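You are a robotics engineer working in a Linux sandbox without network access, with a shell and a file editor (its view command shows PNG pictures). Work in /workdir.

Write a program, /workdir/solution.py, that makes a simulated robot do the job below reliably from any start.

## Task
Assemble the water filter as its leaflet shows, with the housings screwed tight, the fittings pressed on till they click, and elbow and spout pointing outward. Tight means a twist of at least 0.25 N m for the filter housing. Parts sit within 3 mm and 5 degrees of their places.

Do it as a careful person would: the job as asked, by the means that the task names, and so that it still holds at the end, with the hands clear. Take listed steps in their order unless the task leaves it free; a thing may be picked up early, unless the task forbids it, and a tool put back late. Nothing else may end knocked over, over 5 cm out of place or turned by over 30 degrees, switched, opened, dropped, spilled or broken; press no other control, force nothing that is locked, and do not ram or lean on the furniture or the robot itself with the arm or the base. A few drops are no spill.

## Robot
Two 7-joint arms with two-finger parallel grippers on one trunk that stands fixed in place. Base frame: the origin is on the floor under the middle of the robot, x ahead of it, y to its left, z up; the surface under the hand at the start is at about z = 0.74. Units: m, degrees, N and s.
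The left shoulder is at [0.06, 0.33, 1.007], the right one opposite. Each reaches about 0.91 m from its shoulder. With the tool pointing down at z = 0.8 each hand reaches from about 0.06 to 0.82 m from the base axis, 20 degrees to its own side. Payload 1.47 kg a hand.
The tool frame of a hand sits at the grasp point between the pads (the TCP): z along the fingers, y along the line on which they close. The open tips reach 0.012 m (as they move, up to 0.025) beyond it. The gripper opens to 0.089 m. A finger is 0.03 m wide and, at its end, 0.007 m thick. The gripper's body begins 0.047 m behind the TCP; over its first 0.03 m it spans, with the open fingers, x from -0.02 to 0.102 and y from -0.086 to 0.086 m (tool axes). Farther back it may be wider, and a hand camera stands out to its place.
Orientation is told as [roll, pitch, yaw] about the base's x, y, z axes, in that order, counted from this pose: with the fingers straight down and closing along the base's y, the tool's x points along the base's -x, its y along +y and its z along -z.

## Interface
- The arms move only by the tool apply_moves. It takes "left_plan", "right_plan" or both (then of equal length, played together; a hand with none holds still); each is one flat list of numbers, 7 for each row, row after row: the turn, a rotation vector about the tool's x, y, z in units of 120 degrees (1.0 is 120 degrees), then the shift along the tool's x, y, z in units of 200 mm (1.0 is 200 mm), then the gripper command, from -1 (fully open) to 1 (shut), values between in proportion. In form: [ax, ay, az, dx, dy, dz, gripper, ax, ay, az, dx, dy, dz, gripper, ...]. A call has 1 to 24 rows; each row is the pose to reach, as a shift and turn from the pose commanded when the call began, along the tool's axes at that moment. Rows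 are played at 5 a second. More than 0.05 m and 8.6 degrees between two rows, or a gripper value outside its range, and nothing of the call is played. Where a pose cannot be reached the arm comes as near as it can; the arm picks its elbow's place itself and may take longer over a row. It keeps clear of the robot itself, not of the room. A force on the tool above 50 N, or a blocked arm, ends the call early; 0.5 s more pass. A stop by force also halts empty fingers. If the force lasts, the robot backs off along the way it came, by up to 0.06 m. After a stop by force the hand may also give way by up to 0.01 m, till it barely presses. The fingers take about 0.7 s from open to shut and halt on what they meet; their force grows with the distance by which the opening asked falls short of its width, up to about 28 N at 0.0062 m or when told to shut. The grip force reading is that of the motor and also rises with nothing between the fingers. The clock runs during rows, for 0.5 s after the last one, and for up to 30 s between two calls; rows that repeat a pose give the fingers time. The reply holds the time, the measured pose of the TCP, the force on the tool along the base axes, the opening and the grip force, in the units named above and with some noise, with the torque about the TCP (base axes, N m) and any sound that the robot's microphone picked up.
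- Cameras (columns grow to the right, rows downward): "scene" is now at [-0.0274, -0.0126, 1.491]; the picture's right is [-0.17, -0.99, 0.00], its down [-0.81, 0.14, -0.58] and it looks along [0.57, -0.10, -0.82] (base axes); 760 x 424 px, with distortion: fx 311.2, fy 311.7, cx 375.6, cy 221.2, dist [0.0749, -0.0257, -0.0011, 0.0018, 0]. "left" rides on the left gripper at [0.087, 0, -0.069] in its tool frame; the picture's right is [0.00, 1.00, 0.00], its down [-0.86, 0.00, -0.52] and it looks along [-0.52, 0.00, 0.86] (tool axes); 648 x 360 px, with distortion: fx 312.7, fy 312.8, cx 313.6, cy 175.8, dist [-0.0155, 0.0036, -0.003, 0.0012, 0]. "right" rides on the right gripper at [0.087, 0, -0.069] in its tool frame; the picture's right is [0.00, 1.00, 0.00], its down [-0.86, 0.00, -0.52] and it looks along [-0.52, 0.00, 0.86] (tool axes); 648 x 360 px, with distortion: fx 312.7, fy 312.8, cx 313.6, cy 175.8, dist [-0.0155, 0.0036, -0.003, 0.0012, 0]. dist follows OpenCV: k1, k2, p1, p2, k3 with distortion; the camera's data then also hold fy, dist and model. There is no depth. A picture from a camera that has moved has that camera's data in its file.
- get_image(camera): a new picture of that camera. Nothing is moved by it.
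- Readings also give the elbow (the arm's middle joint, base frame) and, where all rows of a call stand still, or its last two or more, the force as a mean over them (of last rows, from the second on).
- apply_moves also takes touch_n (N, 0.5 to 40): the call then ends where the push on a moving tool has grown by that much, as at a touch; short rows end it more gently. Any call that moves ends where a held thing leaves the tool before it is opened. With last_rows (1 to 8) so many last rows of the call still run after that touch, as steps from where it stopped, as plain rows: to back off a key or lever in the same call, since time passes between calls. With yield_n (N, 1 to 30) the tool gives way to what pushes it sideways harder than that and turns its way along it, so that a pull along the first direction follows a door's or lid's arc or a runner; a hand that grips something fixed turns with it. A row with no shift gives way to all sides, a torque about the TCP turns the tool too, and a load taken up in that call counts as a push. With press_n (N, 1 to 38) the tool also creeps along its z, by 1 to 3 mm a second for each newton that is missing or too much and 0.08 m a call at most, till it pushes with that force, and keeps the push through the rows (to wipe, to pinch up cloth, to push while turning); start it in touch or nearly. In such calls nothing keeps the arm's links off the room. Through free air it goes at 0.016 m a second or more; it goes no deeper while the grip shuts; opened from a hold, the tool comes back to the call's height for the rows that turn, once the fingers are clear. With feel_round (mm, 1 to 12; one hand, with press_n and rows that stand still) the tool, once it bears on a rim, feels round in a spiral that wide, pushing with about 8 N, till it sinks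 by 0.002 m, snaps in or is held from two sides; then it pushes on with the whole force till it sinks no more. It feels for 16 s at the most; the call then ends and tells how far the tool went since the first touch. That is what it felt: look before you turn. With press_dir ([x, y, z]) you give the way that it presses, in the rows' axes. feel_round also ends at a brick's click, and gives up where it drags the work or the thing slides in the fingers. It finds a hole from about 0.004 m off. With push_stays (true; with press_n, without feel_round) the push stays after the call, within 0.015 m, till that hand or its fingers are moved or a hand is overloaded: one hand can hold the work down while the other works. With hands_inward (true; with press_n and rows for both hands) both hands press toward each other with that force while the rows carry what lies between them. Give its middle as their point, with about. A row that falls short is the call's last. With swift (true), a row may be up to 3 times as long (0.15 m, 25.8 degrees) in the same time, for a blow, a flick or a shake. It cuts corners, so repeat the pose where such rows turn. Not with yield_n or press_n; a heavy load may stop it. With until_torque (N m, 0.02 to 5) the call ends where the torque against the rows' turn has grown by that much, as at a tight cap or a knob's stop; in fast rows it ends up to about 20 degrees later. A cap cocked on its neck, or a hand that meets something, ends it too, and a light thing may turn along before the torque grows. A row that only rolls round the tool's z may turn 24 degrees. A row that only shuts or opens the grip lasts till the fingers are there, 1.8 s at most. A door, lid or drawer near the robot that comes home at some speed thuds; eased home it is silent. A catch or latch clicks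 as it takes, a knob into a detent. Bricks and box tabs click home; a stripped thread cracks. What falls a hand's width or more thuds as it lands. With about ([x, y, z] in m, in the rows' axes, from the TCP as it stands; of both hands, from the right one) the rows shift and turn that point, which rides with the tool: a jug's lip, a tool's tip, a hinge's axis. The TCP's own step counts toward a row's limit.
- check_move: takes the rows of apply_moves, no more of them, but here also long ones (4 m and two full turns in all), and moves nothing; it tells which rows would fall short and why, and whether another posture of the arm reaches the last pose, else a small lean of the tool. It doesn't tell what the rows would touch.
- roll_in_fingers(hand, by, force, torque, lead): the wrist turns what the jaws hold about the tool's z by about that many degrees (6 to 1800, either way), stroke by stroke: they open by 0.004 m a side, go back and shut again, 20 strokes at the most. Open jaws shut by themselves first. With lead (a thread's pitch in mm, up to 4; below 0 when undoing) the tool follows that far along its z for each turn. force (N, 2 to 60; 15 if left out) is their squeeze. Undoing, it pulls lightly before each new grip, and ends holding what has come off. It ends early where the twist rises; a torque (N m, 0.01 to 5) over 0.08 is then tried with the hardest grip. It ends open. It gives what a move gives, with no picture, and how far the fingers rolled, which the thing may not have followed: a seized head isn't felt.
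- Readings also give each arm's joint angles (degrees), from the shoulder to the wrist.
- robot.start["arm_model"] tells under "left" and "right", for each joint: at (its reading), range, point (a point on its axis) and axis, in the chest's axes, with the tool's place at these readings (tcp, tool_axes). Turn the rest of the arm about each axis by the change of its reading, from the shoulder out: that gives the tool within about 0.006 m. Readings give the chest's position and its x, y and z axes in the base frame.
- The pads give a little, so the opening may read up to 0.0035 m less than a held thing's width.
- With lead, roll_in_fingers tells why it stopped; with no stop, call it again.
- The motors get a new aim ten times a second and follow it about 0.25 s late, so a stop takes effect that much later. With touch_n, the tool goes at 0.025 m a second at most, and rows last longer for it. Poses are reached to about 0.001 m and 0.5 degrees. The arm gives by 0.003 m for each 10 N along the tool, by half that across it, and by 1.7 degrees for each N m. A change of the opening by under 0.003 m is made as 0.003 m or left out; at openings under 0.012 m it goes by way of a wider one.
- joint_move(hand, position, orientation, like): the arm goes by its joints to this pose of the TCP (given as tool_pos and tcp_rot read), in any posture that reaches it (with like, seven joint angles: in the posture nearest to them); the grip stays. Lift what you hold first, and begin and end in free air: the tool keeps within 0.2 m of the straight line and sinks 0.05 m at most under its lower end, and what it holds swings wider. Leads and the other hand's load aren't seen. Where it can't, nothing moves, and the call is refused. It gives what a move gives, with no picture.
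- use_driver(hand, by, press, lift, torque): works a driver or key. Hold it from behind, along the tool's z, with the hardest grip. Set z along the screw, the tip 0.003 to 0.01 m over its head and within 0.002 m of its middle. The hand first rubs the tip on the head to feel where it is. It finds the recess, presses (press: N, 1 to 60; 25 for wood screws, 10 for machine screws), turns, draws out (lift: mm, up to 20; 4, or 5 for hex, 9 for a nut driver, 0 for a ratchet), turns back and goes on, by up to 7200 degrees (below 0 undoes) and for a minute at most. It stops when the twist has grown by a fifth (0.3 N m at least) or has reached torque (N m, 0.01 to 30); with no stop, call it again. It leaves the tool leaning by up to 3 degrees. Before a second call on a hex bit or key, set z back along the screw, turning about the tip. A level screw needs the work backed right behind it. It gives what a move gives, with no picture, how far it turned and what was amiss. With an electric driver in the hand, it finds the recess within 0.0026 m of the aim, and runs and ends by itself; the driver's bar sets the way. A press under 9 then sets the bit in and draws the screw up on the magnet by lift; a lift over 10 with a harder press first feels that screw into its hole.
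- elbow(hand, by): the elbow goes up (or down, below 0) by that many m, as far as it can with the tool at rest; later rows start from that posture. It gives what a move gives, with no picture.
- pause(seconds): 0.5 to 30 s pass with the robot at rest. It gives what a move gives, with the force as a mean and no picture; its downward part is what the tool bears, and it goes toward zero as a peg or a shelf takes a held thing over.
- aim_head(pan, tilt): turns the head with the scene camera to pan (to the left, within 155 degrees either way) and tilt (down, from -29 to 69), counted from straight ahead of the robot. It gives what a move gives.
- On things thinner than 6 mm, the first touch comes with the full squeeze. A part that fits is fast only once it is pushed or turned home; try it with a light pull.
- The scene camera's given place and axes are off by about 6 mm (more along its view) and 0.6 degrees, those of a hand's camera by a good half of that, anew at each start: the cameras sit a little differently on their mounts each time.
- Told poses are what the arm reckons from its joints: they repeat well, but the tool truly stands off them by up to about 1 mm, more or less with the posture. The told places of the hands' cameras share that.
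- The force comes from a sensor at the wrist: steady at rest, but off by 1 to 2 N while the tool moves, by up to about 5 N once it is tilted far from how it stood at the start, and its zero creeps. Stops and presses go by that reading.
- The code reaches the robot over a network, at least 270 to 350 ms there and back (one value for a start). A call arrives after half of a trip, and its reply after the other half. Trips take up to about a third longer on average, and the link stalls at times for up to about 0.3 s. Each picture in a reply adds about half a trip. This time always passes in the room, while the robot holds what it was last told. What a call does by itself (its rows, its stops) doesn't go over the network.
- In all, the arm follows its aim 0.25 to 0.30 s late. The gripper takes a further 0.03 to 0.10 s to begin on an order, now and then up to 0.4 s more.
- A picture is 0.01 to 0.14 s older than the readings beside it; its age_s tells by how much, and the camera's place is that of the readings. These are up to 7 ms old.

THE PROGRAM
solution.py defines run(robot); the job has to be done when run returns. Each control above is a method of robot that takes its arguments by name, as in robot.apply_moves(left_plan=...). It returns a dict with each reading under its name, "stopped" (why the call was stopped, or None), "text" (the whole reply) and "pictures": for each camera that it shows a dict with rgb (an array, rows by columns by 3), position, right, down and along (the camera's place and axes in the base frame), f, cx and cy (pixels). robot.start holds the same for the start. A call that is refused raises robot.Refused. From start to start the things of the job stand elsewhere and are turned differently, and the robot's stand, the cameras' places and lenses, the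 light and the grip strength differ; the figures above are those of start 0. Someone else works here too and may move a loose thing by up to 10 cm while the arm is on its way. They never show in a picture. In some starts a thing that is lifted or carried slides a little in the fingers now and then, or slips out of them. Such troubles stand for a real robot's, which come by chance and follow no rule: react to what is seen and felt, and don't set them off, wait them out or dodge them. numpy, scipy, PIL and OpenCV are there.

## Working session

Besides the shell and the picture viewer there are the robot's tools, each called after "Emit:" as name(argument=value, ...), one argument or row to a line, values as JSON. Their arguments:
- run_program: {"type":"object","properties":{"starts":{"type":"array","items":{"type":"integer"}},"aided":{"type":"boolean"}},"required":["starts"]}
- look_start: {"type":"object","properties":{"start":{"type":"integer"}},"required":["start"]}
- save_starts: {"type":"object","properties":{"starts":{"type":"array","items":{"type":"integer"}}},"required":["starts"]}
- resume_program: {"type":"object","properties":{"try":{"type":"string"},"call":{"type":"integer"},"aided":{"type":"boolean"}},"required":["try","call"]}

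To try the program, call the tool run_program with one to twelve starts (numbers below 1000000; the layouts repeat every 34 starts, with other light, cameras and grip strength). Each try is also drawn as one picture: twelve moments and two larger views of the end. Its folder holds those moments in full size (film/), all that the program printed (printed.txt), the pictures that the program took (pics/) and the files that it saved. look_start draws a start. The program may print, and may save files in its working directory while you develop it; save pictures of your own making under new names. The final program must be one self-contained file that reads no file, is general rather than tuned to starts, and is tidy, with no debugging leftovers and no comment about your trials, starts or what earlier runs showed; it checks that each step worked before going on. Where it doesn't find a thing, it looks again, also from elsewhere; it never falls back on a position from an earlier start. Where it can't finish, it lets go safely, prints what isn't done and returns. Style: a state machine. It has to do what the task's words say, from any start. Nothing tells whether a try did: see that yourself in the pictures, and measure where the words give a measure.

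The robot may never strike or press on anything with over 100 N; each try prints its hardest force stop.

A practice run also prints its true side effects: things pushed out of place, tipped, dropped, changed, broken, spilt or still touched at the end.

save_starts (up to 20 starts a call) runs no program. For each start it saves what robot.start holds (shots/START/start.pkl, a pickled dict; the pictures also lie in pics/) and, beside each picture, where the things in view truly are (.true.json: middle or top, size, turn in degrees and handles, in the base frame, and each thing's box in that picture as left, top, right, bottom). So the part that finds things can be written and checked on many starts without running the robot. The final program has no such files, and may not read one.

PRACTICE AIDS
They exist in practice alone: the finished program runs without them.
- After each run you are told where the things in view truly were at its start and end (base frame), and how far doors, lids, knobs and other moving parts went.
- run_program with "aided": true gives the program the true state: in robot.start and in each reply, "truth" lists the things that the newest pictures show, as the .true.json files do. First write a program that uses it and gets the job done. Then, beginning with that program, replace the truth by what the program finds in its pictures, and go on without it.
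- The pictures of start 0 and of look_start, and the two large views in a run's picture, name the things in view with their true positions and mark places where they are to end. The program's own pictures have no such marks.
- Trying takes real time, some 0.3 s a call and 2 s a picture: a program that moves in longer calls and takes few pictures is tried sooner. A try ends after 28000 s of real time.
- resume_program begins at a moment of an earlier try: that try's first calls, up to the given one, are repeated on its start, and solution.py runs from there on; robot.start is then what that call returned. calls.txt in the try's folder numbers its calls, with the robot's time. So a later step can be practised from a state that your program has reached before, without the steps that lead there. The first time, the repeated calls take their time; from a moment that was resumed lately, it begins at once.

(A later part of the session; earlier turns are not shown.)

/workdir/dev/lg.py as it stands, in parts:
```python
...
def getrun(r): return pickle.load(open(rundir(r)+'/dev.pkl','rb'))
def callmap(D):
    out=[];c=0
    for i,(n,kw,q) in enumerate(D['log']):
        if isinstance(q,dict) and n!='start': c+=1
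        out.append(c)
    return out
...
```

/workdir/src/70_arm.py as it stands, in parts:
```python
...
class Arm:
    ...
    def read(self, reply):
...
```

View /workdir/view/a.png

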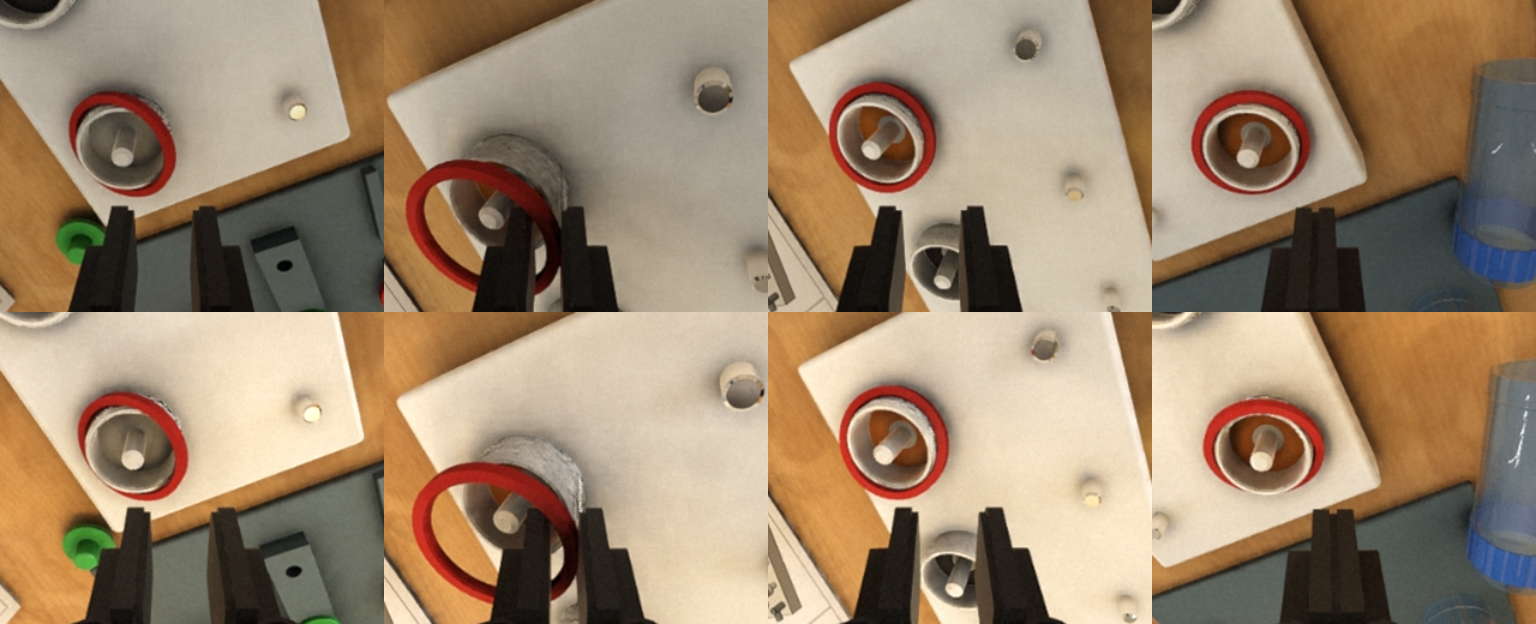

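```bash
cd /workdir && grep -l -i "torq\|Tz" runs/0{0,1}*/printed.txt | head; grep -h -i "Tz\| T \[" runs/009_start65/printed.txt runs/011_start31/printed.txt 2>/dev/null | tail -14 | cut -c1-200; python - <<'EOF'
exec(open('/workdir/dev/lg.py').read())
D=getrun('016_start38'); cm=callmap(D)
for i,(n,kw,q) in enumerate(D['log']):
    if isinstance(q,dict) and n!='get_image' and (696<=cm[i]<=706 or 862<=cm[i]<=870): print(cm[i],kw.get('until_torque'),np.round(q['left_wrist_torque'],2).tolist(),q['left_tcp_rot'],q['left_grip_width'],q['left_contact_force'])
print(D['log'][705][2]['text'] if isinstance(D['log'][705][2],dict) else '')
EOF
```

```text
runs/004_start0/printed.txt
runs/006_start31/printed.txt
runs/009_start65/printed.txt
runs/010_start31/printed.txt
runs/011_start31/printed.txt
runs/012_start31/printed.txt
runs/013_start31/printed.txt
runs/014_start65/printed.txt
runs/016_start38/printed.txt
step 786.5: t72.2 [520.0, -29.5, 819.2] F [-2.1, -1.5, 8.1] Tz 0.0 w 27.3 g 28.3 
step 786.6: t73.7 [520.3, -29.4, 819.3] F [-2.3, -0.9, 9.4] Tz 0.0 w 27.3 g 27.9 
step 786.6: t75.1 [520.3, -29.4, 819.3] F [-3.3, -1.5, 11.3] Tz 0.0 w 27.3 g 27.7 
step 786.6: t76.6 [520.5, -29.3, 819.3] F [-3.8, -1.9, 13.0] Tz 0.0 w 27.3 g 27.4 
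step 786.6: t78.0 [520.6, -29.2, 819.3] F [-3.1, -2.2, 14.2] Tz 0.0 w 27.3 g 27.4 
step 786.5: t79.5 [520.6, -29.2, 819.2] F [-4.0, -2.9, 16.0] Tz 0.0 w 27.3 g 28.4 
step 786.5: t81.0 [520.7, -29.1, 819.2] F [-4.7, -3.4, 17.8] Tz 0.0 w 27.3 g 27.8 
step 786.3: t82.5 [520.9, -28.9, 819.0] F [-5.2, -3.7, 19.4] Tz 0.0 w 27.3 g 28.0 
step 786.3: t83.9 [521.3, -28.5, 819.0] F [-5.7, -3.9, 20.9] Tz 0.0 w 27.3 g 28.0 
pull 786.3: t85.9 [521.4, -28.5, 819.0] F [-4.1, -2.0, 17.2] Tz 0.0 w 27.3 g 27.6 
pull 786.3: t87.4 [521.4, -28.5, 819.0] F [-2.4, -0.7, 13.5] Tz -0.01 w 27.3 g 27.8 
pull 786.3: t88.8 [521.3, -28.5, 819.0] F [1.0, 0.8, 9.1] Tz -0.01 w 27.3 g 27.7 
pull 786.3: t90.3 [521.4, -28.5, 819.0] F [1.1, 1.7, 6.1] Tz -0.01 w 27.3 g 27.8 
grip0.044: t92.2 [521.0, -28.8, 819.0] F [0.1, 0.2, 0.5] Tz -0.01 w 43.7 g 0.1 
696 None [-0.1, 0.2, 0.0] [-0.3, -0.7, -67.8] 0.0561 [4.9, -1.4, 0.8]
697 0.15 [-0.14, -0.35, 0.05] [-0.4, -0.7, 111.8] 0.0561 [3.8, -3.4, 1.2]
698 None [0.02, -0.04, -0.01] [-0.4, -1.0, 112.0] 0.0679 [-0.4, -0.1, 1.0]
699 None [0.03, 0.03, 0.0] [-0.1, 0.2, -68.2] 0.0679 [0.1, -0.2, 0.6]
700 None [0.0, -0.41, 0.04] [0.0, 0.1, -68.2] 0.0561 [-0.3, 0.4, 2.2]
701 0.15 [0.21, 0.5, -0.33] [-0.1, 0.2, -108.6] 0.0555 [1.4, 0.2, 1.7]
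702 None [0.01, 0.01, -0.01] [-0.1, 0.3, -107.4] 0.0679 [-0.1, -0.1, 0.6]
703 None [-0.01, -0.02, 0.0] [-0.1, 0.2, -68.2] 0.0679 [-0.2, 0.1, 0.9]
704 None [-0.02, -0.36, -0.21] [0.0, 0.0, -68.3] 0.0555 [1.3, 0.0, 2.5]
705 0.45 [-0.17, 0.77, -0.37] [0.1, -0.1, -71.2] 0.0555 [2.0, 0.9, 2.8]
706 None [0.03, 0.02, 0.0] [0.1, -0.1, -71.1] 0.0679 [0.1, -0.2, 0.5]
862 None [0.02, 0.02, -0.01] [-0.1, -0.1, 89.8] 0.0679 [0.0, -0.1, 1.0]
863 None [0.03, 0.06, -0.01] [0.1, 0.0, -90.2] 0.0679 [0.4, -0.1, 1.0]
864 None [-0.02, 0.68, -0.11] [0.0, 0.1, -90.4] 0.0561 [0.6, 0.1, 1.6]
865 0.15 [-0.01, 0.68, -0.17] [-0.1, 0.1, -96.3] 0.0555 [0.1, 1.2, 2.7]
866 None [0.01, 0.03, 0.0] [-0.1, 0.1, -96.2] 0.0679 [0.1, 0.0, 0.7]
867 None [-0.04, 0.0, -0.01] [-0.1, 0.1, -90.0] 0.0679 [-0.1, 0.4, 0.7]
868 None [-0.08, -0.2, 0.08] [0.0, 0.1, -90.1] 0.0561 [1.7, -0.3, 1.0]
869 0.45 [0.03, -0.25, -0.23] [-0.1, 0.1, -97.3] 0.0561 [-1.3, 0.8, 1.6]
870 None [-0.01, -0.01, 0.0] [-0.1, 0.1, -96.8] 0.0685 [-0.1, 0.1, 0.9]
time_s: 1400.6
left_tool_pos: [0.6685, 0.0204, 0.8956]
left_tcp_rot: [0.1, -0.1, -71.2]
left_contact_force: [2.0, 0.9, 2.8]
left_wrist_torque: [-0.17, 0.77, -0.37]
left_grip_width: 0.0555
left_grasp_force: 28.1
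left_joint angles: [31.0, 49.2, -7.6, 56.6, 6.0, 74.4, 133.2]
left_elbow: [0.283, 0.204, 1.1591]
right_tool_pos: [0.2699, -0.3698, 1.1303]
right_tcp_rot: [-0.1, -0.1, 70.1]
right_contact_force: [0.7, -0.5, 0.5]
right_wrist_torque: [0.03, 0.1, 0.04]
right_grip_width: 0.0648
right_grasp_force: 0.0
right_joint angles: [-11.8, -48.7, 0.4, 128.4, 0.4, 100.2, 98.5]
right_elbow: [-0.122, -0.292, 1.2398]
left joints allow a turn about the tool's z of: [330.0, -50.0]
chest position: [0.0001, -0.0001, 1.0069]
chest axes: [[1.0, 0.0, 0.0], [0.0, 1.0, 0.0], [0.0, 0.0, 1.0]]
head pan, tilt: [3.2, 48.7]
stopped in row 3 (left hand): the torque grew by the amount asked; the commanded pose is now the measured one
```

```bash
cd /workdir; wc -l src/*; cat src/00_head* src/10_geometry* src/20_shapes*
```

```text
    18 src/00_head.py
   102 src/10_geometry.py
   188 src/20_shapes.py
   154 src/30_kinematics.py
   188 src/40_camera.py
   396 src/50_sight.py
   160 src/55_scene.py
   104 src/60_grasps.py
   213 src/65_planner.py
   133 src/68_tasks.py
   106 src/70_arm.py
   408 src/80_job.py
  2170 total
"""Assembles the water filter shown on the leaflet.

The program is a state machine (see `Job`).  It builds a model of the table from the hand
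cameras, plans every pick and placement against that model, and checks each step by touch,
sound or sight before it goes on.  Lengths are in millimetres and angles in degrees; they are
converted only where the robot is called.
"""
import copy
import functools
import heapq
import itertools
from collections import Counter, defaultdict, namedtuple
from dataclasses import dataclass

import cv2
import numpy as np
from scipy import ndimage
from scipy.spatial.transform import Rotation


# --------------------------------------------------------------------------------------------
# Geometry: poses are 4 x 4 matrices, and most helpers also take stacks of them
# --------------------------------------------------------------------------------------------

X, Y, Z = np.eye(3)


def frame(rotation=np.eye(3), origin=(0, 0, 0)):
    rotation, origin = np.asarray(rotation, float), np.asarray(origin, float)
    pose = np.zeros(np.broadcast_shapes(rotation.shape[:-2], origin.shape[:-1]) + (4, 4))
    pose[..., :3, :3], pose[..., :3, 3], pose[..., 3, 3] = rotation, origin, 1
    return pose


def shift(x=0, y=0, z=0):
    return frame(origin=np.stack(np.broadcast_arrays(x, y, z), -1))


def spin(vector):
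    """The pose that turns about the origin by a rotation vector."""
    vector = np.asarray(vector, float)
    matrix = Rotation.from_rotvec(vector.reshape(-1, 3), degrees=True).as_matrix()
    return frame(matrix.reshape(vector.shape[:-1] + (3, 3)))


def turn(axis, angle):
    return spin(np.multiply.outer(angle, axis))


def inverse(pose):
    return np.linalg.inv(pose)


def moved(pose, points):
    return np.asarray(points, float) @ np.swapaxes(pose[..., :3, :3], -1, -2) + pose[..., None, :3, 3]


def point_of(pose, point):
    return pose[..., :3, :3] @ np.asarray(point, float) + pose[..., :3, 3]


def raised(pose, height):
    return shift(z=height) @ pose


def norm(vectors):
    return np.linalg.norm(vectors, axis=-1)


def unit(vectors):
    return vectors / np.maximum(norm(vectors), 1e-9)[..., None]


def angle_between(a, b):
    return np.degrees(np.arccos(np.clip(np.sum(unit(a) * unit(b), -1), -1, 1)))


def rotation_vector(pose):
    vector = Rotation.from_matrix(pose[..., :3, :3].reshape(-1, 3, 3)).as_rotvec(degrees=True)
    return vector.reshape(pose.shape[:-2] + (3,))


def swing(a, b):
    """The smallest rotation that takes direction a to direction b."""
    axis = np.cross(a, b)
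    if norm(axis) < 1e-9:
        axis = np.cross(a, X if abs(a[0]) < 0.9 else Y)
    return turn(unit(axis), angle_between(a, b))


def turned_about(pose, rotation, pivot):
    return frame(origin=pivot) @ rotation @ frame(origin=-np.asarray(pivot)) @ pose


def blend(start, end, shares):
    """Poses on the straight way from one pose to another."""
    step = inverse(start) @ end
    return start @ frame(spin(np.outer(shares, rotation_vector(step)))[:, :3, :3],
                         np.outer(shares, step[:3, 3]))


def heading(pose):
    return np.degrees(np.arctan2(pose[..., 1, 0], pose[..., 0, 0]))


def tilt(pose):
    return angle_between(pose[..., :3, 2], Z)


def wrapped(angle):
    return (angle + 180) % 360 - 180


def grid(*axes):
    return np.stack(np.meshgrid(*axes, indexing="ij"), -1).reshape(-1, len(axes)).astype(float)


def circle(count):
    angles = np.arange(count) * 2 * np.pi / count
    return np.stack([np.cos(angles), np.sin(angles), 0 * angles], 1)


# --------------------------------------------------------------------------------------------
# Shapes of the things on the table, each built of rods and slabs
# --------------------------------------------------------------------------------------------

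TABLE = 740.0
Solid = namedtuple("Solid", "pose half is_round bore colour")


def rod(radius, bottom, top, colour, pose=np.eye(4), bore=0.0):
    return Solid(pose @ shift(z=(bottom + top) / 2), np.array([radius, radius, (top - bottom) / 2]), True, bore, colour)


def slab(length, width, bottom, top, colour, pose=np.eye(4)):
    return Solid(pose @ shift(z=(bottom + top) / 2), np.array([length, width, top - bottom]) / 2, False, 0.0, colour)


def gap_to(solid, pose, points):
    """Signed distances of points from a solid that belongs to a body at this pose."""
    place = pose @ solid.pose
    local = np.abs((points - place[:3, 3]) @ place[:3, :3])
    if solid.is_round:
        radial = np.hypot(local[..., 0], local[..., 1])
        sides = [np.maximum(radial - solid.half[0], solid.bore - radial) if solid.bore else radial - solid.half[0],
                 local[..., 2] - solid.half[2]]
    else:
        sides = [local[..., i] - solid.half[i] for i in range(3)]
    return np.sqrt(sum(np.maximum(side, 0) ** 2 for side in sides)) + np.minimum(np.maximum.reduce(sides), 0)


def ray_entry(solid, pose, origin, directions):
    """How far along each direction a ray from the origin enters the solid; infinite on a miss."""
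    place = pose @ solid.pose
    start, way = (origin - place[:3, 3]) @ place[:3, :3], directions @ place[:3, :3] + 1e-12
    ends = (np.array([-solid.half, solid.half]) - start)[:, None] / way
    enter, leave = ends.min(0), ends.max(0)
    if not solid.is_round:
        enter, leave = enter.max(1), leave.min(1)
        return np.where((enter < leave) & (leave > 0), enter, np.inf)
    square = np.sum(way[:, :2] ** 2, 1)
    nearest = -(way[:, :2] @ start[:2]) / square
    miss = start[:2] @ start[:2] / square - nearest ** 2
    outer, inner = (np.sqrt(np.maximum(r ** 2 / square - miss, 0)) for r in (solid.half[0], solid.bore))
    enter, leave = np.maximum(enter[:, 2], nearest - outer), np.minimum(leave[:, 2], nearest + outer)
    enter = np.where(np.abs(enter - nearest) < inner, nearest + inner, enter)
    return np.where((enter < leave) & (leave > 0), enter, np.inf)


def skin(solid, spacing):
    """Points on the surface of a solid, in the frame of its body."""
    def steps(half):
        return np.linspace(-half, half, int(np.ceil(2 * half / spacing)) + 1)

    if solid.is_round:
        radius, height = solid.half[0], solid.half[2]
        rings = [(radius, z) for z in steps(height)]
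        rings += [(r, z) for r in np.arange(radius - spacing, solid.bore, -spacing) for z in (-height, height)]
        points = np.vstack([circle(max(6, int(2 * np.pi * r / spacing))) * r + z * Z for r, z in rings])
    else:
        points = grid(*map(steps, solid.half))
        points = points[np.isclose(np.abs(points), solid.half).any(1)]
    return moved(solid.pose, points)


def hull(solid):
    """Points that span a solid, in the frame of its body."""
    if solid.is_round:
        return moved(solid.pose, np.vstack([circle(24) + Z, circle(24) - Z]) * solid.half)
    return moved(solid.pose, grid(*[np.linspace(-half, half, 2 + int(half / 25)) for half in solid.half]))


def outline(solid, eye, spacing):
    """Points and directions of the edges that a solid may show to an eye, in its body's frame."""
    def steps(half):
        count = max(1, min(40, int(2 * half / spacing)))
        return ((np.arange(count) + 0.5) / count * 2 - 1) * half

    eye, pieces = point_of(inverse(solid.pose), eye), []
    if solid.is_round:
        radius, height = solid.half[0], solid.half[2]
        if height > 1:
            aside = np.degrees(np.arccos(min(1, radius / max(norm(eye[:2]), 1e-6))))
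            for angle in np.degrees(np.arctan2(eye[1], eye[0])) + np.array([-aside, aside]):
                pieces.append((moved(turn(Z, angle), grid([radius], [0], steps(height))), Z))
        for r, z in itertools.product({radius, solid.bore} - {0}, (-height, height)):
            ring = circle(int(np.clip(2 * np.pi * r / spacing, 6, 60)))
            pieces.append((ring * r + z * Z, np.cross(Z, ring)))
    else:
        for axis in range(3):
            spans = [steps(half) if i == axis else (-half, half) for i, half in enumerate(solid.half)]
            pieces.append((grid(*spans), np.eye(3)[axis]))
    points = np.vstack([points for points, _ in pieces])
    ways = np.vstack([np.broadcast_to(way, points.shape) for points, way in pieces])
    return moved(solid.pose, points), ways @ solid.pose[:3, :3].T


BASE_TOP = 36.0
COLLARS = [(-87, 32), (0, 32), (87, 32)]
STUDS = {"elbow": (-105, -50), "gauge": (-40, -50), "knob": (35, -50), "spout": (105, -50)}
STUD_HEIGHT = 14.0
SPOUT_HOLDER = shift(-10, -74, 8)
SPOUT_BEND = [rod(6, -6, 6, "chrome", shift(35, 0, 135) @ turn(Y, angle) @ shift(-35)) for angle in range(9, 180, 18)]

SHAPES = {
    "ring": [rod(28.4, 0, 5.4, "red", bore=23.7)],
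    "sediment": [rod(18.8, 0, 100, "white")],
    "carbon": [rod(18.8, 0, 100, "black")],
    "resin": [rod(18.8, 0, 100, "orange")],
    "plug": [rod(17.7, 12, 16.2, "green"), rod(4.7, 0, 12, "green"), rod(7.6, 16.2, 30, "green")],
    "housing": [rod(26, 0, 95, "glass"), rod(28, 95, 116, "blue"), rod(26, 116, 124, "glass")],
    "gauge": [rod(17, 34, 34.3, "white"), rod(17, 21, 34, "chrome"), rod(8, 0, 21, "chrome")],
    "knob": [rod(13.7, 0, 24, "blue"), rod(4.5, -0.15, 0.05, "black")],
    "elbow": [rod(10, 0, 32, "grey"), rod(7.5, 6, 34, "grey", shift(z=23) @ turn(Y, 90))],
    "spout": [rod(6, 30, 135, "chrome"), rod(10, 0, 30, "chrome"), *SPOUT_BEND, rod(6, 123, 135, "chrome", shift(70))],
    "base": [slab(279, 149, 0, BASE_TOP, "white"),
             *[rod(22.4, BASE_TOP, BASE_TOP + 19.3, "white", shift(*at), bore=20) for at in COLLARS],
             *[rod(17, BASE_TOP, BASE_TOP + 0.1, colour, shift(*at)) for colour, at in zip(("black", "orange"), COLLARS[1:])],
             *[rod(5, BASE_TOP, BASE_TOP + 26, "white", shift(*at)) for at in COLLARS],
             *[rod(radius, BASE_TOP, BASE_TOP + STUD_HEIGHT, "chrome", shift(*at))
               for radius, at in zip((4.5, 3.5, 4, 5), STUDS.values())]],
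    "ring board": [slab(269, 239, 0, 8, "teal"), slab(32, 180, 8, 22, "teal", shift(-4.5)),
                   *[slab(7, 60, 8, 16, "teal", shift(x, y)) for x in (-104, -76) for y in (-87, 0, 87)]],
    "spout board": [slab(269, 239, 0, 8, "teal"), rod(13, 0, 26, "teal", SPOUT_HOLDER, bore=10),
                    *[rod(4, 8, 20, "teal", shift(-95, y)) for y in (-70, 0, 70)]],
    "leaflet": [slab(3, 430, 0, 318, "paper", turn(Y, 31.5))],
}
FURNISHINGS = ("leaflet", "base", "ring board", "spout board")
FLAT, FREE = np.array([1.0, 1, 0, 0, 0, 1]), np.ones(6)


def whole_skin(solids):
    return np.vstack([skin(solid, 6 if max(solid.half) < 100 else 25) for solid in solids])


SKINS = {kind: whole_skin(solids) for kind, solids in SHAPES.items()}


class Body:
    """A thing in the robot's model of the table.  `freedom` tells along and about which axes
    its pose may be uncertain."""

    def __init__(self, kind, pose, solids=None, freedom=FREE):
        self.kind, self.pose = kind, pose
        self.freedom = FLAT if kind in FURNISHINGS else freedom
        self.solids = solids or SHAPES[kind]
        self.skin = whole_skin(self.solids) if solids else SKINS[kind]
        self.middle, self.half = (self.skin.max(0) + self.skin.min(0)) / 2, np.ptp(self.skin, axis=0) / 2
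        self.reach = norm(self.skin - self.middle).max()

    def at(self, pose, freedom=None):
        """A copy of the body at another pose."""
        other = copy.copy(self)
        other.pose, other.freedom = pose, self.freedom if freedom is None else freedom
        return other

    @property
    def centre(self):
        return point_of(self.pose, self.middle)

    @property
    def bottom(self):
        return moved(self.pose, self.skin)[:, 2].min()

    def faces(self, end):
        """Which points of the skin look along the body's axis, or against it."""
        return self.gap(moved(self.pose, self.skin + end * Z)) > 0.3

    def gap(self, points):
        return np.min([gap_to(solid, self.pose, points) for solid in self.solids], 0)

    def ball_gaps(self, balls, far):
        """The gap to each of an array of balls; those that are surely far off count as `far`."""
        boxed = np.abs((balls[..., :3] - self.centre) @ self.pose[:3, :3]) - self.half
        near = (boxed < (balls[..., 3:] + far)).all(-1)
        gaps = np.full(near.shape, float(far))
        gaps[near] = np.minimum(self.gap(balls[near][:, :3]) - balls[near][:, 3], far)
        return gaps

    def hides(self, eye, points):
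        """Which of the points the body hides from an eye."""
        rays, hidden = unit(points - eye), np.zeros(len(points), bool)
        near = norm(np.cross(rays, self.centre - eye)) < self.reach + 3
        if near.any():
            entry = np.min([ray_entry(solid._replace(half=solid.half - 0.1, bore=solid.bore and solid.bore + 0.1),
                                      self.pose, eye, rays[near]) for solid in self.solids], 0)
            hidden[near] = entry < norm(points[near] - eye) - 0.3
        return hidden
```

```bash
cd /workdir; cat src/30_kinematics* src/40_camera*
```

```text
# --------------------------------------------------------------------------------------------
# The robot's own shape and joints
# --------------------------------------------------------------------------------------------

FULL_OPENING = 89.0
TOOL_DOWN = frame(np.diag([-1.0, 1.0, -1.0]))
CAMERA_IN_TOOL = shift(86.7, 0, -69.6) @ turn(Y, -31.13) @ turn(Z, 90)


def tip_depth(opening):
    """How far the finger tips stand beyond the TCP: the fingers swing on links."""
    return np.sqrt(55 ** 2 - (opening / 2 - 9) ** 2) - 29.2


def balls(points, radius):
    points = np.atleast_2d(np.asarray(points, float))
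    return np.c_[points, np.full(len(points), float(radius))]


def finger_balls(opening):
    """The pads of both fingers as rows of (x, y, z, radius) in the tool frame."""
    inner, tip = opening / 2, tip_depth(opening)
    across = np.linspace(-14, 14, 5)
    finger = np.vstack([balls(grid(across, [inner + 1, inner + 6], tip - np.array([1, 8, 15])), 1),
                        balls(grid(across[::2] * 0.75, [inner + 5], tip - np.array([23, 31, 39])), 5)])
    return np.vstack([finger, finger * (1, -1, 1, 1)])


def palm_balls(opening):
    """The rest of the hand, with a margin: finger links, body, camera and wrist."""
    inner, tip = opening / 2, tip_depth(opening)
    links = np.vstack([balls(grid([-6, 6], [inner + 9], [tip - 48]), 9),
                       balls([(0, inner + 16, tip - 58), (0, inner + 25, tip - 68),
                              (0, inner + 32, tip - 80), (0, inner / 2 + 38, -88)], 10)])
    return np.vstack([links, links * (1, -1, 1, 1),
                      balls(grid([-12, 0, 12], np.linspace(-42, 42, 7), [-57]), 10),
                      balls(grid([0], [-27, 0, 27], [-80]), 25),
                      balls(grid([0], [-18, 18], [-108]), 32),
                      balls(grid([0], [-8, 8], [-140]), 38),
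                      balls(grid([0], [0], [-170, -200, -230]), 40),
                      balls(grid([-46], [-8, 8], [-94, -108]), 14),
                      balls(grid([93], [-10, 10], [-82]), 20),
                      balls([(70, 0, -100), (48, 0, -114)], 16)]) + (0, 0, 0, 3)


@functools.cache
def hand_balls(opening):
    return np.vstack([finger_balls(opening), palm_balls(opening)])


def finger_body(tool, opening):
    """The fingers as they stand in their own camera's way, drawn a little too large."""
    tip = tip_depth(opening)
    return Body("fingers", tool, [slab(33, thick, tip - back, tip - front, "black", shift(y=side * (opening + thick) / 2))
                                  for thick, back, front in ((9, 17, -1.5), (12, 38, 15), (21, 75, 37)) for side in (-1, 1)])


def placed_balls(poses, local):
    """Balls given in a frame, for each of a stack of poses of that frame."""
    centres = moved(poses, local[..., :3])
    return np.concatenate([centres, np.broadcast_to(local[..., 3:], centres.shape[:-1] + (1,))], -1)


class Chain:
    """Forward and inverse kinematics of one arm, with the elbow kept over the shoulder."""

    SOLVED = [0, 1, 3, 4, 5, 6]

    def __init__(self, start, side):
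        model = start["arm_model"][side]
        chest = frame(np.transpose(start["chest axes"]), 1000 * np.array(start["chest position"]))
        self.zero = np.array(model["at"], float)
        self.limits = np.array(model["range"], float)
        self.points = moved(chest, 1000 * np.array(model["point"]))
        self.axes = unit(np.array(model["axis"]) @ chest[:3, :3].T)
        self.tool = chest @ frame(Rotation.from_matrix(np.transpose(model["tool_axes"])).as_matrix(),
                                  1000 * np.array(model["tcp"]))
        self.shoulder = self.points[0]

    def forward(self, joints):
        """Tool poses, joint points and joint axes for a stack of joint angles."""
        change = np.radians(np.atleast_2d(joints) - self.zero)
        rotation, origin = np.tile(np.eye(3), (len(change), 1, 1)), np.zeros((len(change), 3))
        points, axes = [], []
        for point, axis, angle in zip(self.points, self.axes, change.T[:, :, None, None]):
            cross = np.cross(np.eye(3), axis)
            points.append(rotation @ point + origin)
            axes.append(rotation @ axis)
            rotation = rotation @ (np.eye(3) + np.sin(angle) * cross + (1 - np.cos(angle)) * (cross @ cross))
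            origin = points[-1] - rotation @ point
        return frame(rotation, origin) @ self.tool, np.stack(points, 1), np.stack(axes, 1)

    def descend(self, goals, joints, rounds=14):
        """Damped least squares from the given joint angles; also returns the miss in mm."""
        joints = np.array(np.broadcast_to(joints, (len(goals), 7)), float)
        for _ in range(rounds + 1):
            tools, points, axes = self.forward(joints)
            miss = np.c_[goals[:, :3, 3] - tools[:, :3, 3],
                         200 * np.radians(rotation_vector(goals @ inverse(tools)))]
            slope = np.concatenate([np.cross(axes, tools[:, None, :3, 3] - points), 200 * axes], 2)
            slope = slope[:, self.SOLVED]
            step = np.linalg.solve(slope @ slope.swapaxes(1, 2) + 60 * np.eye(6), slope @ miss[..., None])[..., 0]
            step[:, :5] *= np.minimum(1, 0.5 / np.abs(step[:, :5]).max(1, initial=1e-9))[:, None]
            joints[:, self.SOLVED] += np.degrees(step)
            joints[:, 3] = np.clip(joints[:, 3], 28, 180)
        return joints, norm(miss)

    def strain(self, joints, miss=0.0):
        """How awkward a posture is; infinite where it should not be used."""
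        bend, roll, wrist, twist = joints[..., 3], *np.abs(np.moveaxis(joints[..., 4:], -1, 0))
        excess = [(62 - bend) / 10, (bend - 150) / 10, (roll - 90) / 20, (35 - wrist) / 10,
                  (twist - 145) / 12, (joints[..., 5] - 125) / 15]
        usable = ((joints > self.limits[:, 0] + 6) & (joints < self.limits[:, 1] - 6)).all(-1)
        usable &= (miss < 1) & (bend > 40) & (wrist > 12) & (roll < 140) & (np.abs(joints[..., 0]) < 110)
        return np.where(usable, np.sum(np.maximum(excess, 0) ** 2, 0), np.inf)

    def solve(self, goals):
        """The easiest posture for each of a stack of tool poses, and its strain."""
        best, strain = np.zeros((len(goals), 7)), np.full(len(goals), np.inf)
        wrist = goals[:, :3, 3] - 247 * goals[:, :3, 2] - self.shoulder
        for bend in (70, -40):
            todo = np.flatnonzero((strain > 1) & (norm(wrist) < 730) & ((bend > 0) | (goals[:, 2, 2] > -0.93)))
            if len(todo) == 0:
                continue
            seed = np.tile([0.0, 10, 0, 110, 0, bend, 0], (len(todo), 1))
            seed[:, 0] = np.degrees(np.arctan2(wrist[todo, 1], wrist[todo, 0])) * np.sign(self.axes[0, 2])
            tools, _, axes = self.forward(seed)
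            seed[:, 6] = heading(inverse(tools) @ goals[todo]) * np.sum(axes[:, 6] * tools[:, :3, 2], 1)
            joints, miss = self.descend(goals[todo], seed)
            joints = wrapped(joints)
            found = self.strain(joints, miss)
            better = found < strain[todo]
            best[todo[better]], strain[todo[better]] = joints[better], found[better]
        return best, strain

    def bulk(self, joints):
        """Upper arm, forearm, wrist and hand as large balls, for a stack of postures."""
        tools, points, axes = self.forward(joints)
        shoulder, elbow, wrist = points[:, 0], points[:, 3], points[:, 5]
        bend = wrist + axes[:, 4] * np.sum((elbow - wrist) * axes[:, 4], 1)[:, None] * 0.7
        flange = point_of(tools, (0, 0, -247))
        runs = [(shoulder, elbow, 4, 68), (elbow, bend, 3, 62), (bend, wrist, 5, 50), (wrist, flange, 2, 52),
                (flange, point_of(tools, (30, 0, -20)), 3, 95)]
        return np.stack([np.c_[a + (b - a) * share, np.full(len(a), radius)]
                         for a, b, count, radius in runs for share in np.linspace(0, 1, count + 1)[1:]], 1)


def looking_at(target, distance, azimuth, lean):
    """The tool pose whose camera looks at a point, leaning from the vertical toward an azimuth."""
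    tool = turn(Z, azimuth) @ turn(Y, 31.13 - np.asarray(lean)) @ TOOL_DOWN
    camera = tool @ CAMERA_IN_TOOL
    return frame(origin=np.asarray(target) - point_of(camera, (0, 0, distance))) @ tool


# --------------------------------------------------------------------------------------------
# Pictures
# --------------------------------------------------------------------------------------------

# Each colour as log(R/G), log(B/G) and log(G), counted from the table's wood: mean, then spread.
COLOURS = {
    "wood": ((0.0, 0.0, -0.03), (0.04, 0.05, 0.2)),
    "teal": ((-0.395, 0.49, -0.42), (0.035, 0.04, 0.26)),
    "white": ((-0.275, 0.44, 0.33), (0.03, 0.045, 0.24)),
    "black": ((-0.21, 0.47, -1.36), (0.07, 0.08, 0.27)),
    "grey": ((-0.255, 0.44, -0.14), (0.05, 0.06, 0.27)),
    "orange": ((0.29, -0.52, -0.43), (0.09, 0.12, 0.32)),
    "red": ((0.79, 0.36, -1.0), (0.16, 0.08, 0.3)),
    "green": ((-1.02, -0.32, -0.08), (0.15, 0.11, 0.24)),
    "blue": ((-0.59, 0.95, -0.45), (0.17, 0.13, 0.34)),
    "glass on teal": ((-0.47, 0.65, -0.36), (0.06, 0.06, 0.22)),
    "glass on wood": ((-0.33, 0.49, -0.23), (0.09, 0.11, 0.17)),
}


def mount_from(errors):
    """The correction of a camera's told pose, from six errors counted in their usual sizes."""
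    return frame(origin=3 * errors[..., :3]) @ spin(0.35 * errors[..., 3:])


class Camera:
    """A hand camera, with the errors of its mount and the colour in which it sees the table."""

    def __init__(self, picture):
        self.matrix = np.array([[picture["f"], 0, picture["cx"]],
                                [0, picture.get("fy", picture["f"]), picture["cy"]], [0, 0, 1]])
        self.height, self.width = picture["rgb"].shape[:2]
        self.maps = cv2.initUndistortRectifyMap(self.matrix, np.array(picture.get("dist", np.zeros(5)), float),
                                                None, self.matrix, (self.width, self.height), cv2.CV_32FC1)
        self.errors = np.zeros(6)
        self.wood = None

    @property
    def errors(self):
        return self._errors

    @errors.setter
    def errors(self, errors):
        self._errors, self.mount = errors, mount_from(errors)


class View:
    """One picture, free of distortion, with the place from which it was taken."""

    def __init__(self, camera, picture, opening):
        self.camera, self.opening = camera, opening
        self.rgb = cv2.remap(picture["rgb"], *camera.maps, cv2.INTER_CUBIC, borderMode=cv2.BORDER_REPLICATE)
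        axes = np.transpose([picture["right"], picture["down"], picture["along"]])
        self.told = frame(Rotation.from_matrix(axes).as_matrix(), 1000 * np.array(picture["position"]))
        self.tool = self.told @ inverse(CAMERA_IN_TOOL)
        self.fingers = finger_body(self.tool, opening)
        self.smooth = cv2.GaussianBlur(np.sqrt(self.rgb.astype(np.float32) + 8), (0, 0), 0.6)
        self.likeness, self.likeliest = {}, None

    def tints(self):
        red, green, blue = np.moveaxis(2 * np.log(self.smooth), -1, 0)
        return np.dstack([red - green, blue - green, green])

    def weigh_colours(self):
        """Works out the log-likelihood of each colour at each pixel.  The exposure differs from
        picture to picture, so it is taken from the wood or the boards in view."""
        tints, gains = self.tints() - self.camera.wood, []
        for name in ("wood", "teal"):
            offsets = tints[::3, ::3].reshape(-1, 3) - COLOURS[name][0]
            gains.append(offsets[(norm(offsets[:, :2]) < 0.08) & (np.abs(offsets[:, 2]) < 0.6)])
        gains = np.vstack([gains[0], gains[1][::4], np.zeros((100, 3))])
        tints -= np.median(gains, 0).astype(np.float32)
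        for name, (mean, spread) in COLOURS.items():
            distance = np.sum(((tints - np.float32(mean)) / np.float32(spread)) ** 2, -1)
            self.likeness[name] = (-5.5 * np.log1p(distance / 8) - np.sum(np.log(spread))).astype(np.float16)
        self.likeliest = np.max([np.float32(likeness) for likeness in self.likeness.values()], 0)

    @property
    def pose(self):
        return self.told @ self.camera.mount

    @property
    def eye(self):
        return self.pose[:3, 3]

    def project(self, points):
        pose = self.pose
        seen = (points - pose[:3, 3]) @ (pose[:3, :3] @ self.camera.matrix.T)
        return np.where(seen[..., 2:] > 10, seen[..., :2] / np.maximum(seen[..., 2:], 10), -1e4)

    def shows(self, pixels, border=2):
        return ((pixels > border) & (pixels < np.array([self.camera.width, self.camera.height]) - 1 - border)).all(-1)

    def look_up(self, picture, pixels):
        """A map's values at the nearest pixels; those outside the picture get its border's."""
        column = np.clip(pixels[..., 0] + 0.5, 0, self.camera.width - 1).astype(int)
        return picture[np.clip(pixels[..., 1] + 0.5, 0, self.camera.height - 1).astype(int), column]

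    def paint(self, picture, points, value, grow=0):
        """Fills the convex outline of some points."""
        depth = (points - self.eye) @ self.pose[:3, 2]
        if (depth > 20).sum() > 2:
            hull = cv2.convexHull(np.clip(self.project(points[depth > 20]), -9000, 9000).astype(np.float32))
            cv2.fillConvexPoly(picture, np.int32(hull * 16), value, shift=4)
            if grow:
                cv2.polylines(picture, [np.int32(hull * 16)], True, value, 2 * grow, shift=4)

    def bearings(self, pixels):
        return np.c_[pixels, np.ones(len(pixels))] @ inverse(self.camera.matrix).T

    def rays(self, pixels):
        return self.bearings(pixels) @ self.pose[:3, :3].T


def crossing(eye_a, ray_a, eye_b, ray_b):
    """Where pairs of rays meet, and the angle in radians by which they miss each other."""
    ray_a, ray_b, between = unit(ray_a), unit(ray_b), eye_b - eye_a
    normal = np.cross(ray_a, ray_b)
    size = norm(normal) + 1e-9
    far_a, far_b = (np.sum(np.cross(between, ray) * normal, -1) / size ** 2 for ray in (ray_b, ray_a))
    points = (eye_a + ray_a * far_a[:, None] + eye_b + ray_b * far_b[:, None]) / 2
    return points, np.sum(between * normal, -1) / size / np.hypot(far_a, far_b)


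def feature_pairs(views):
    """Features found in two views: the views' numbers and the two bearings."""
    sift, matcher, features, pairs = cv2.SIFT_create(1500, contrastThreshold=0.015), cv2.BFMatcher(), [], []
    for view in views:
        spots, looks = sift.detectAndCompute(cv2.cvtColor(view.rgb, cv2.COLOR_RGB2GRAY), None)
        features.append((view.bearings(np.reshape([spot.pt for spot in spots], (-1, 2)) - 0.25), looks))
    for (i, (ways_a, looks_a)), (j, (ways_b, looks_b)) in itertools.combinations(enumerate(features), 2):
        if min(len(ways_a), len(ways_b)) > 2 and norm(views[i].eye - views[j].eye) > 40:
            pairs += [(i, j, *ways_a[best.queryIdx], *ways_b[best.trainIdx])
                      for best, second in matcher.knnMatch(looks_a, looks_b, 2) if best.distance < 0.75 * second.distance]
    return np.reshape(pairs, (-1, 8))


def calibrate(cameras, views):
    """Finds how the cameras really sit on the hands: rays to one feature must meet, and the
    features of the table top must lie at its height."""
    told = np.array([view.told for view in views])
    owner = np.array([cameras.index(view.camera) for view in views])

    def meet(errors, pairs):
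        poses = told @ mount_from(errors.reshape(-1, 6))[owner]
        a, b = poses[pairs[:, 0].astype(int)], poses[pairs[:, 1].astype(int)]
        points, miss = crossing(a[:, :3, 3], np.einsum("nij,nj->ni", a[:, :3, :3], pairs[:, 2:5]),
                                b[:, :3, 3], np.einsum("nij,nj->ni", b[:, :3, :3], pairs[:, 5:8]))
        return points[:, 2] - TABLE, miss * cameras[0].matrix[0, 0]

    def misfit(errors):
        height, miss = meet(errors, pairs)
        return np.r_[miss, 0.15 * height[on_table]]

    errors, pairs = np.zeros(6 * len(cameras)), feature_pairs(views)
    height, miss = meet(errors, pairs)
    pairs = pairs[(np.abs(miss) < 10) & (height > -25) & (height < 300)]
    on_table = np.zeros(len(pairs), bool)
    for scale in (2.0, 0.5, 0.4, 0.3):
        errors = least_misfit(misfit, errors, scale, 0.4)
        height, miss = meet(errors, pairs)
        heights = np.arange(-7, 7, 0.25)
        level = heights[np.argmax(np.exp(-(height[np.abs(miss) < 0.6, None] - heights) ** 2 / 4).sum(0))]
        on_table = (np.abs(miss) < 0.6) & (np.abs(height - level) < 2.5) & (scale < 1)
    for camera, own in zip(cameras, errors.reshape(-1, 6)):
        camera.errors = own


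def find_wood(camera, views):
    """Takes the warmest large patch of colour under the camera for the table's wood."""
    floor = grid(np.arange(420, 800, 6), np.arange(-500, 500, 6), [TABLE])
    tints = np.vstack([view.look_up(view.tints(), view.project(floor))[view.shows(view.project(floor))]
                       for view in views if view.camera is camera])
    warmth = tints[:, 0] - tints[:, 1]
    camera.wood = np.median(tints[np.abs(warmth - np.percentile(warmth, 85)) < 0.15], 0)


def least_misfit(misfit, values, scale, noise, rounds=5):
    """Robust Gauss-Newton.  The values are counted in spreads about their expected zero."""
    for _ in range(rounds):
        residual = misfit(values)
        weight = 1 / np.sqrt(1 + (residual / scale) ** 2) / noise
        slope = np.stack([misfit(values + step) - residual for step in 1e-4 * np.eye(len(values))], 1) * 1e4
        slope *= weight[:, None]
        values = values - np.linalg.solve(slope.T @ slope + np.eye(len(values)), slope.T @ (residual * weight) + values)
    return values
```

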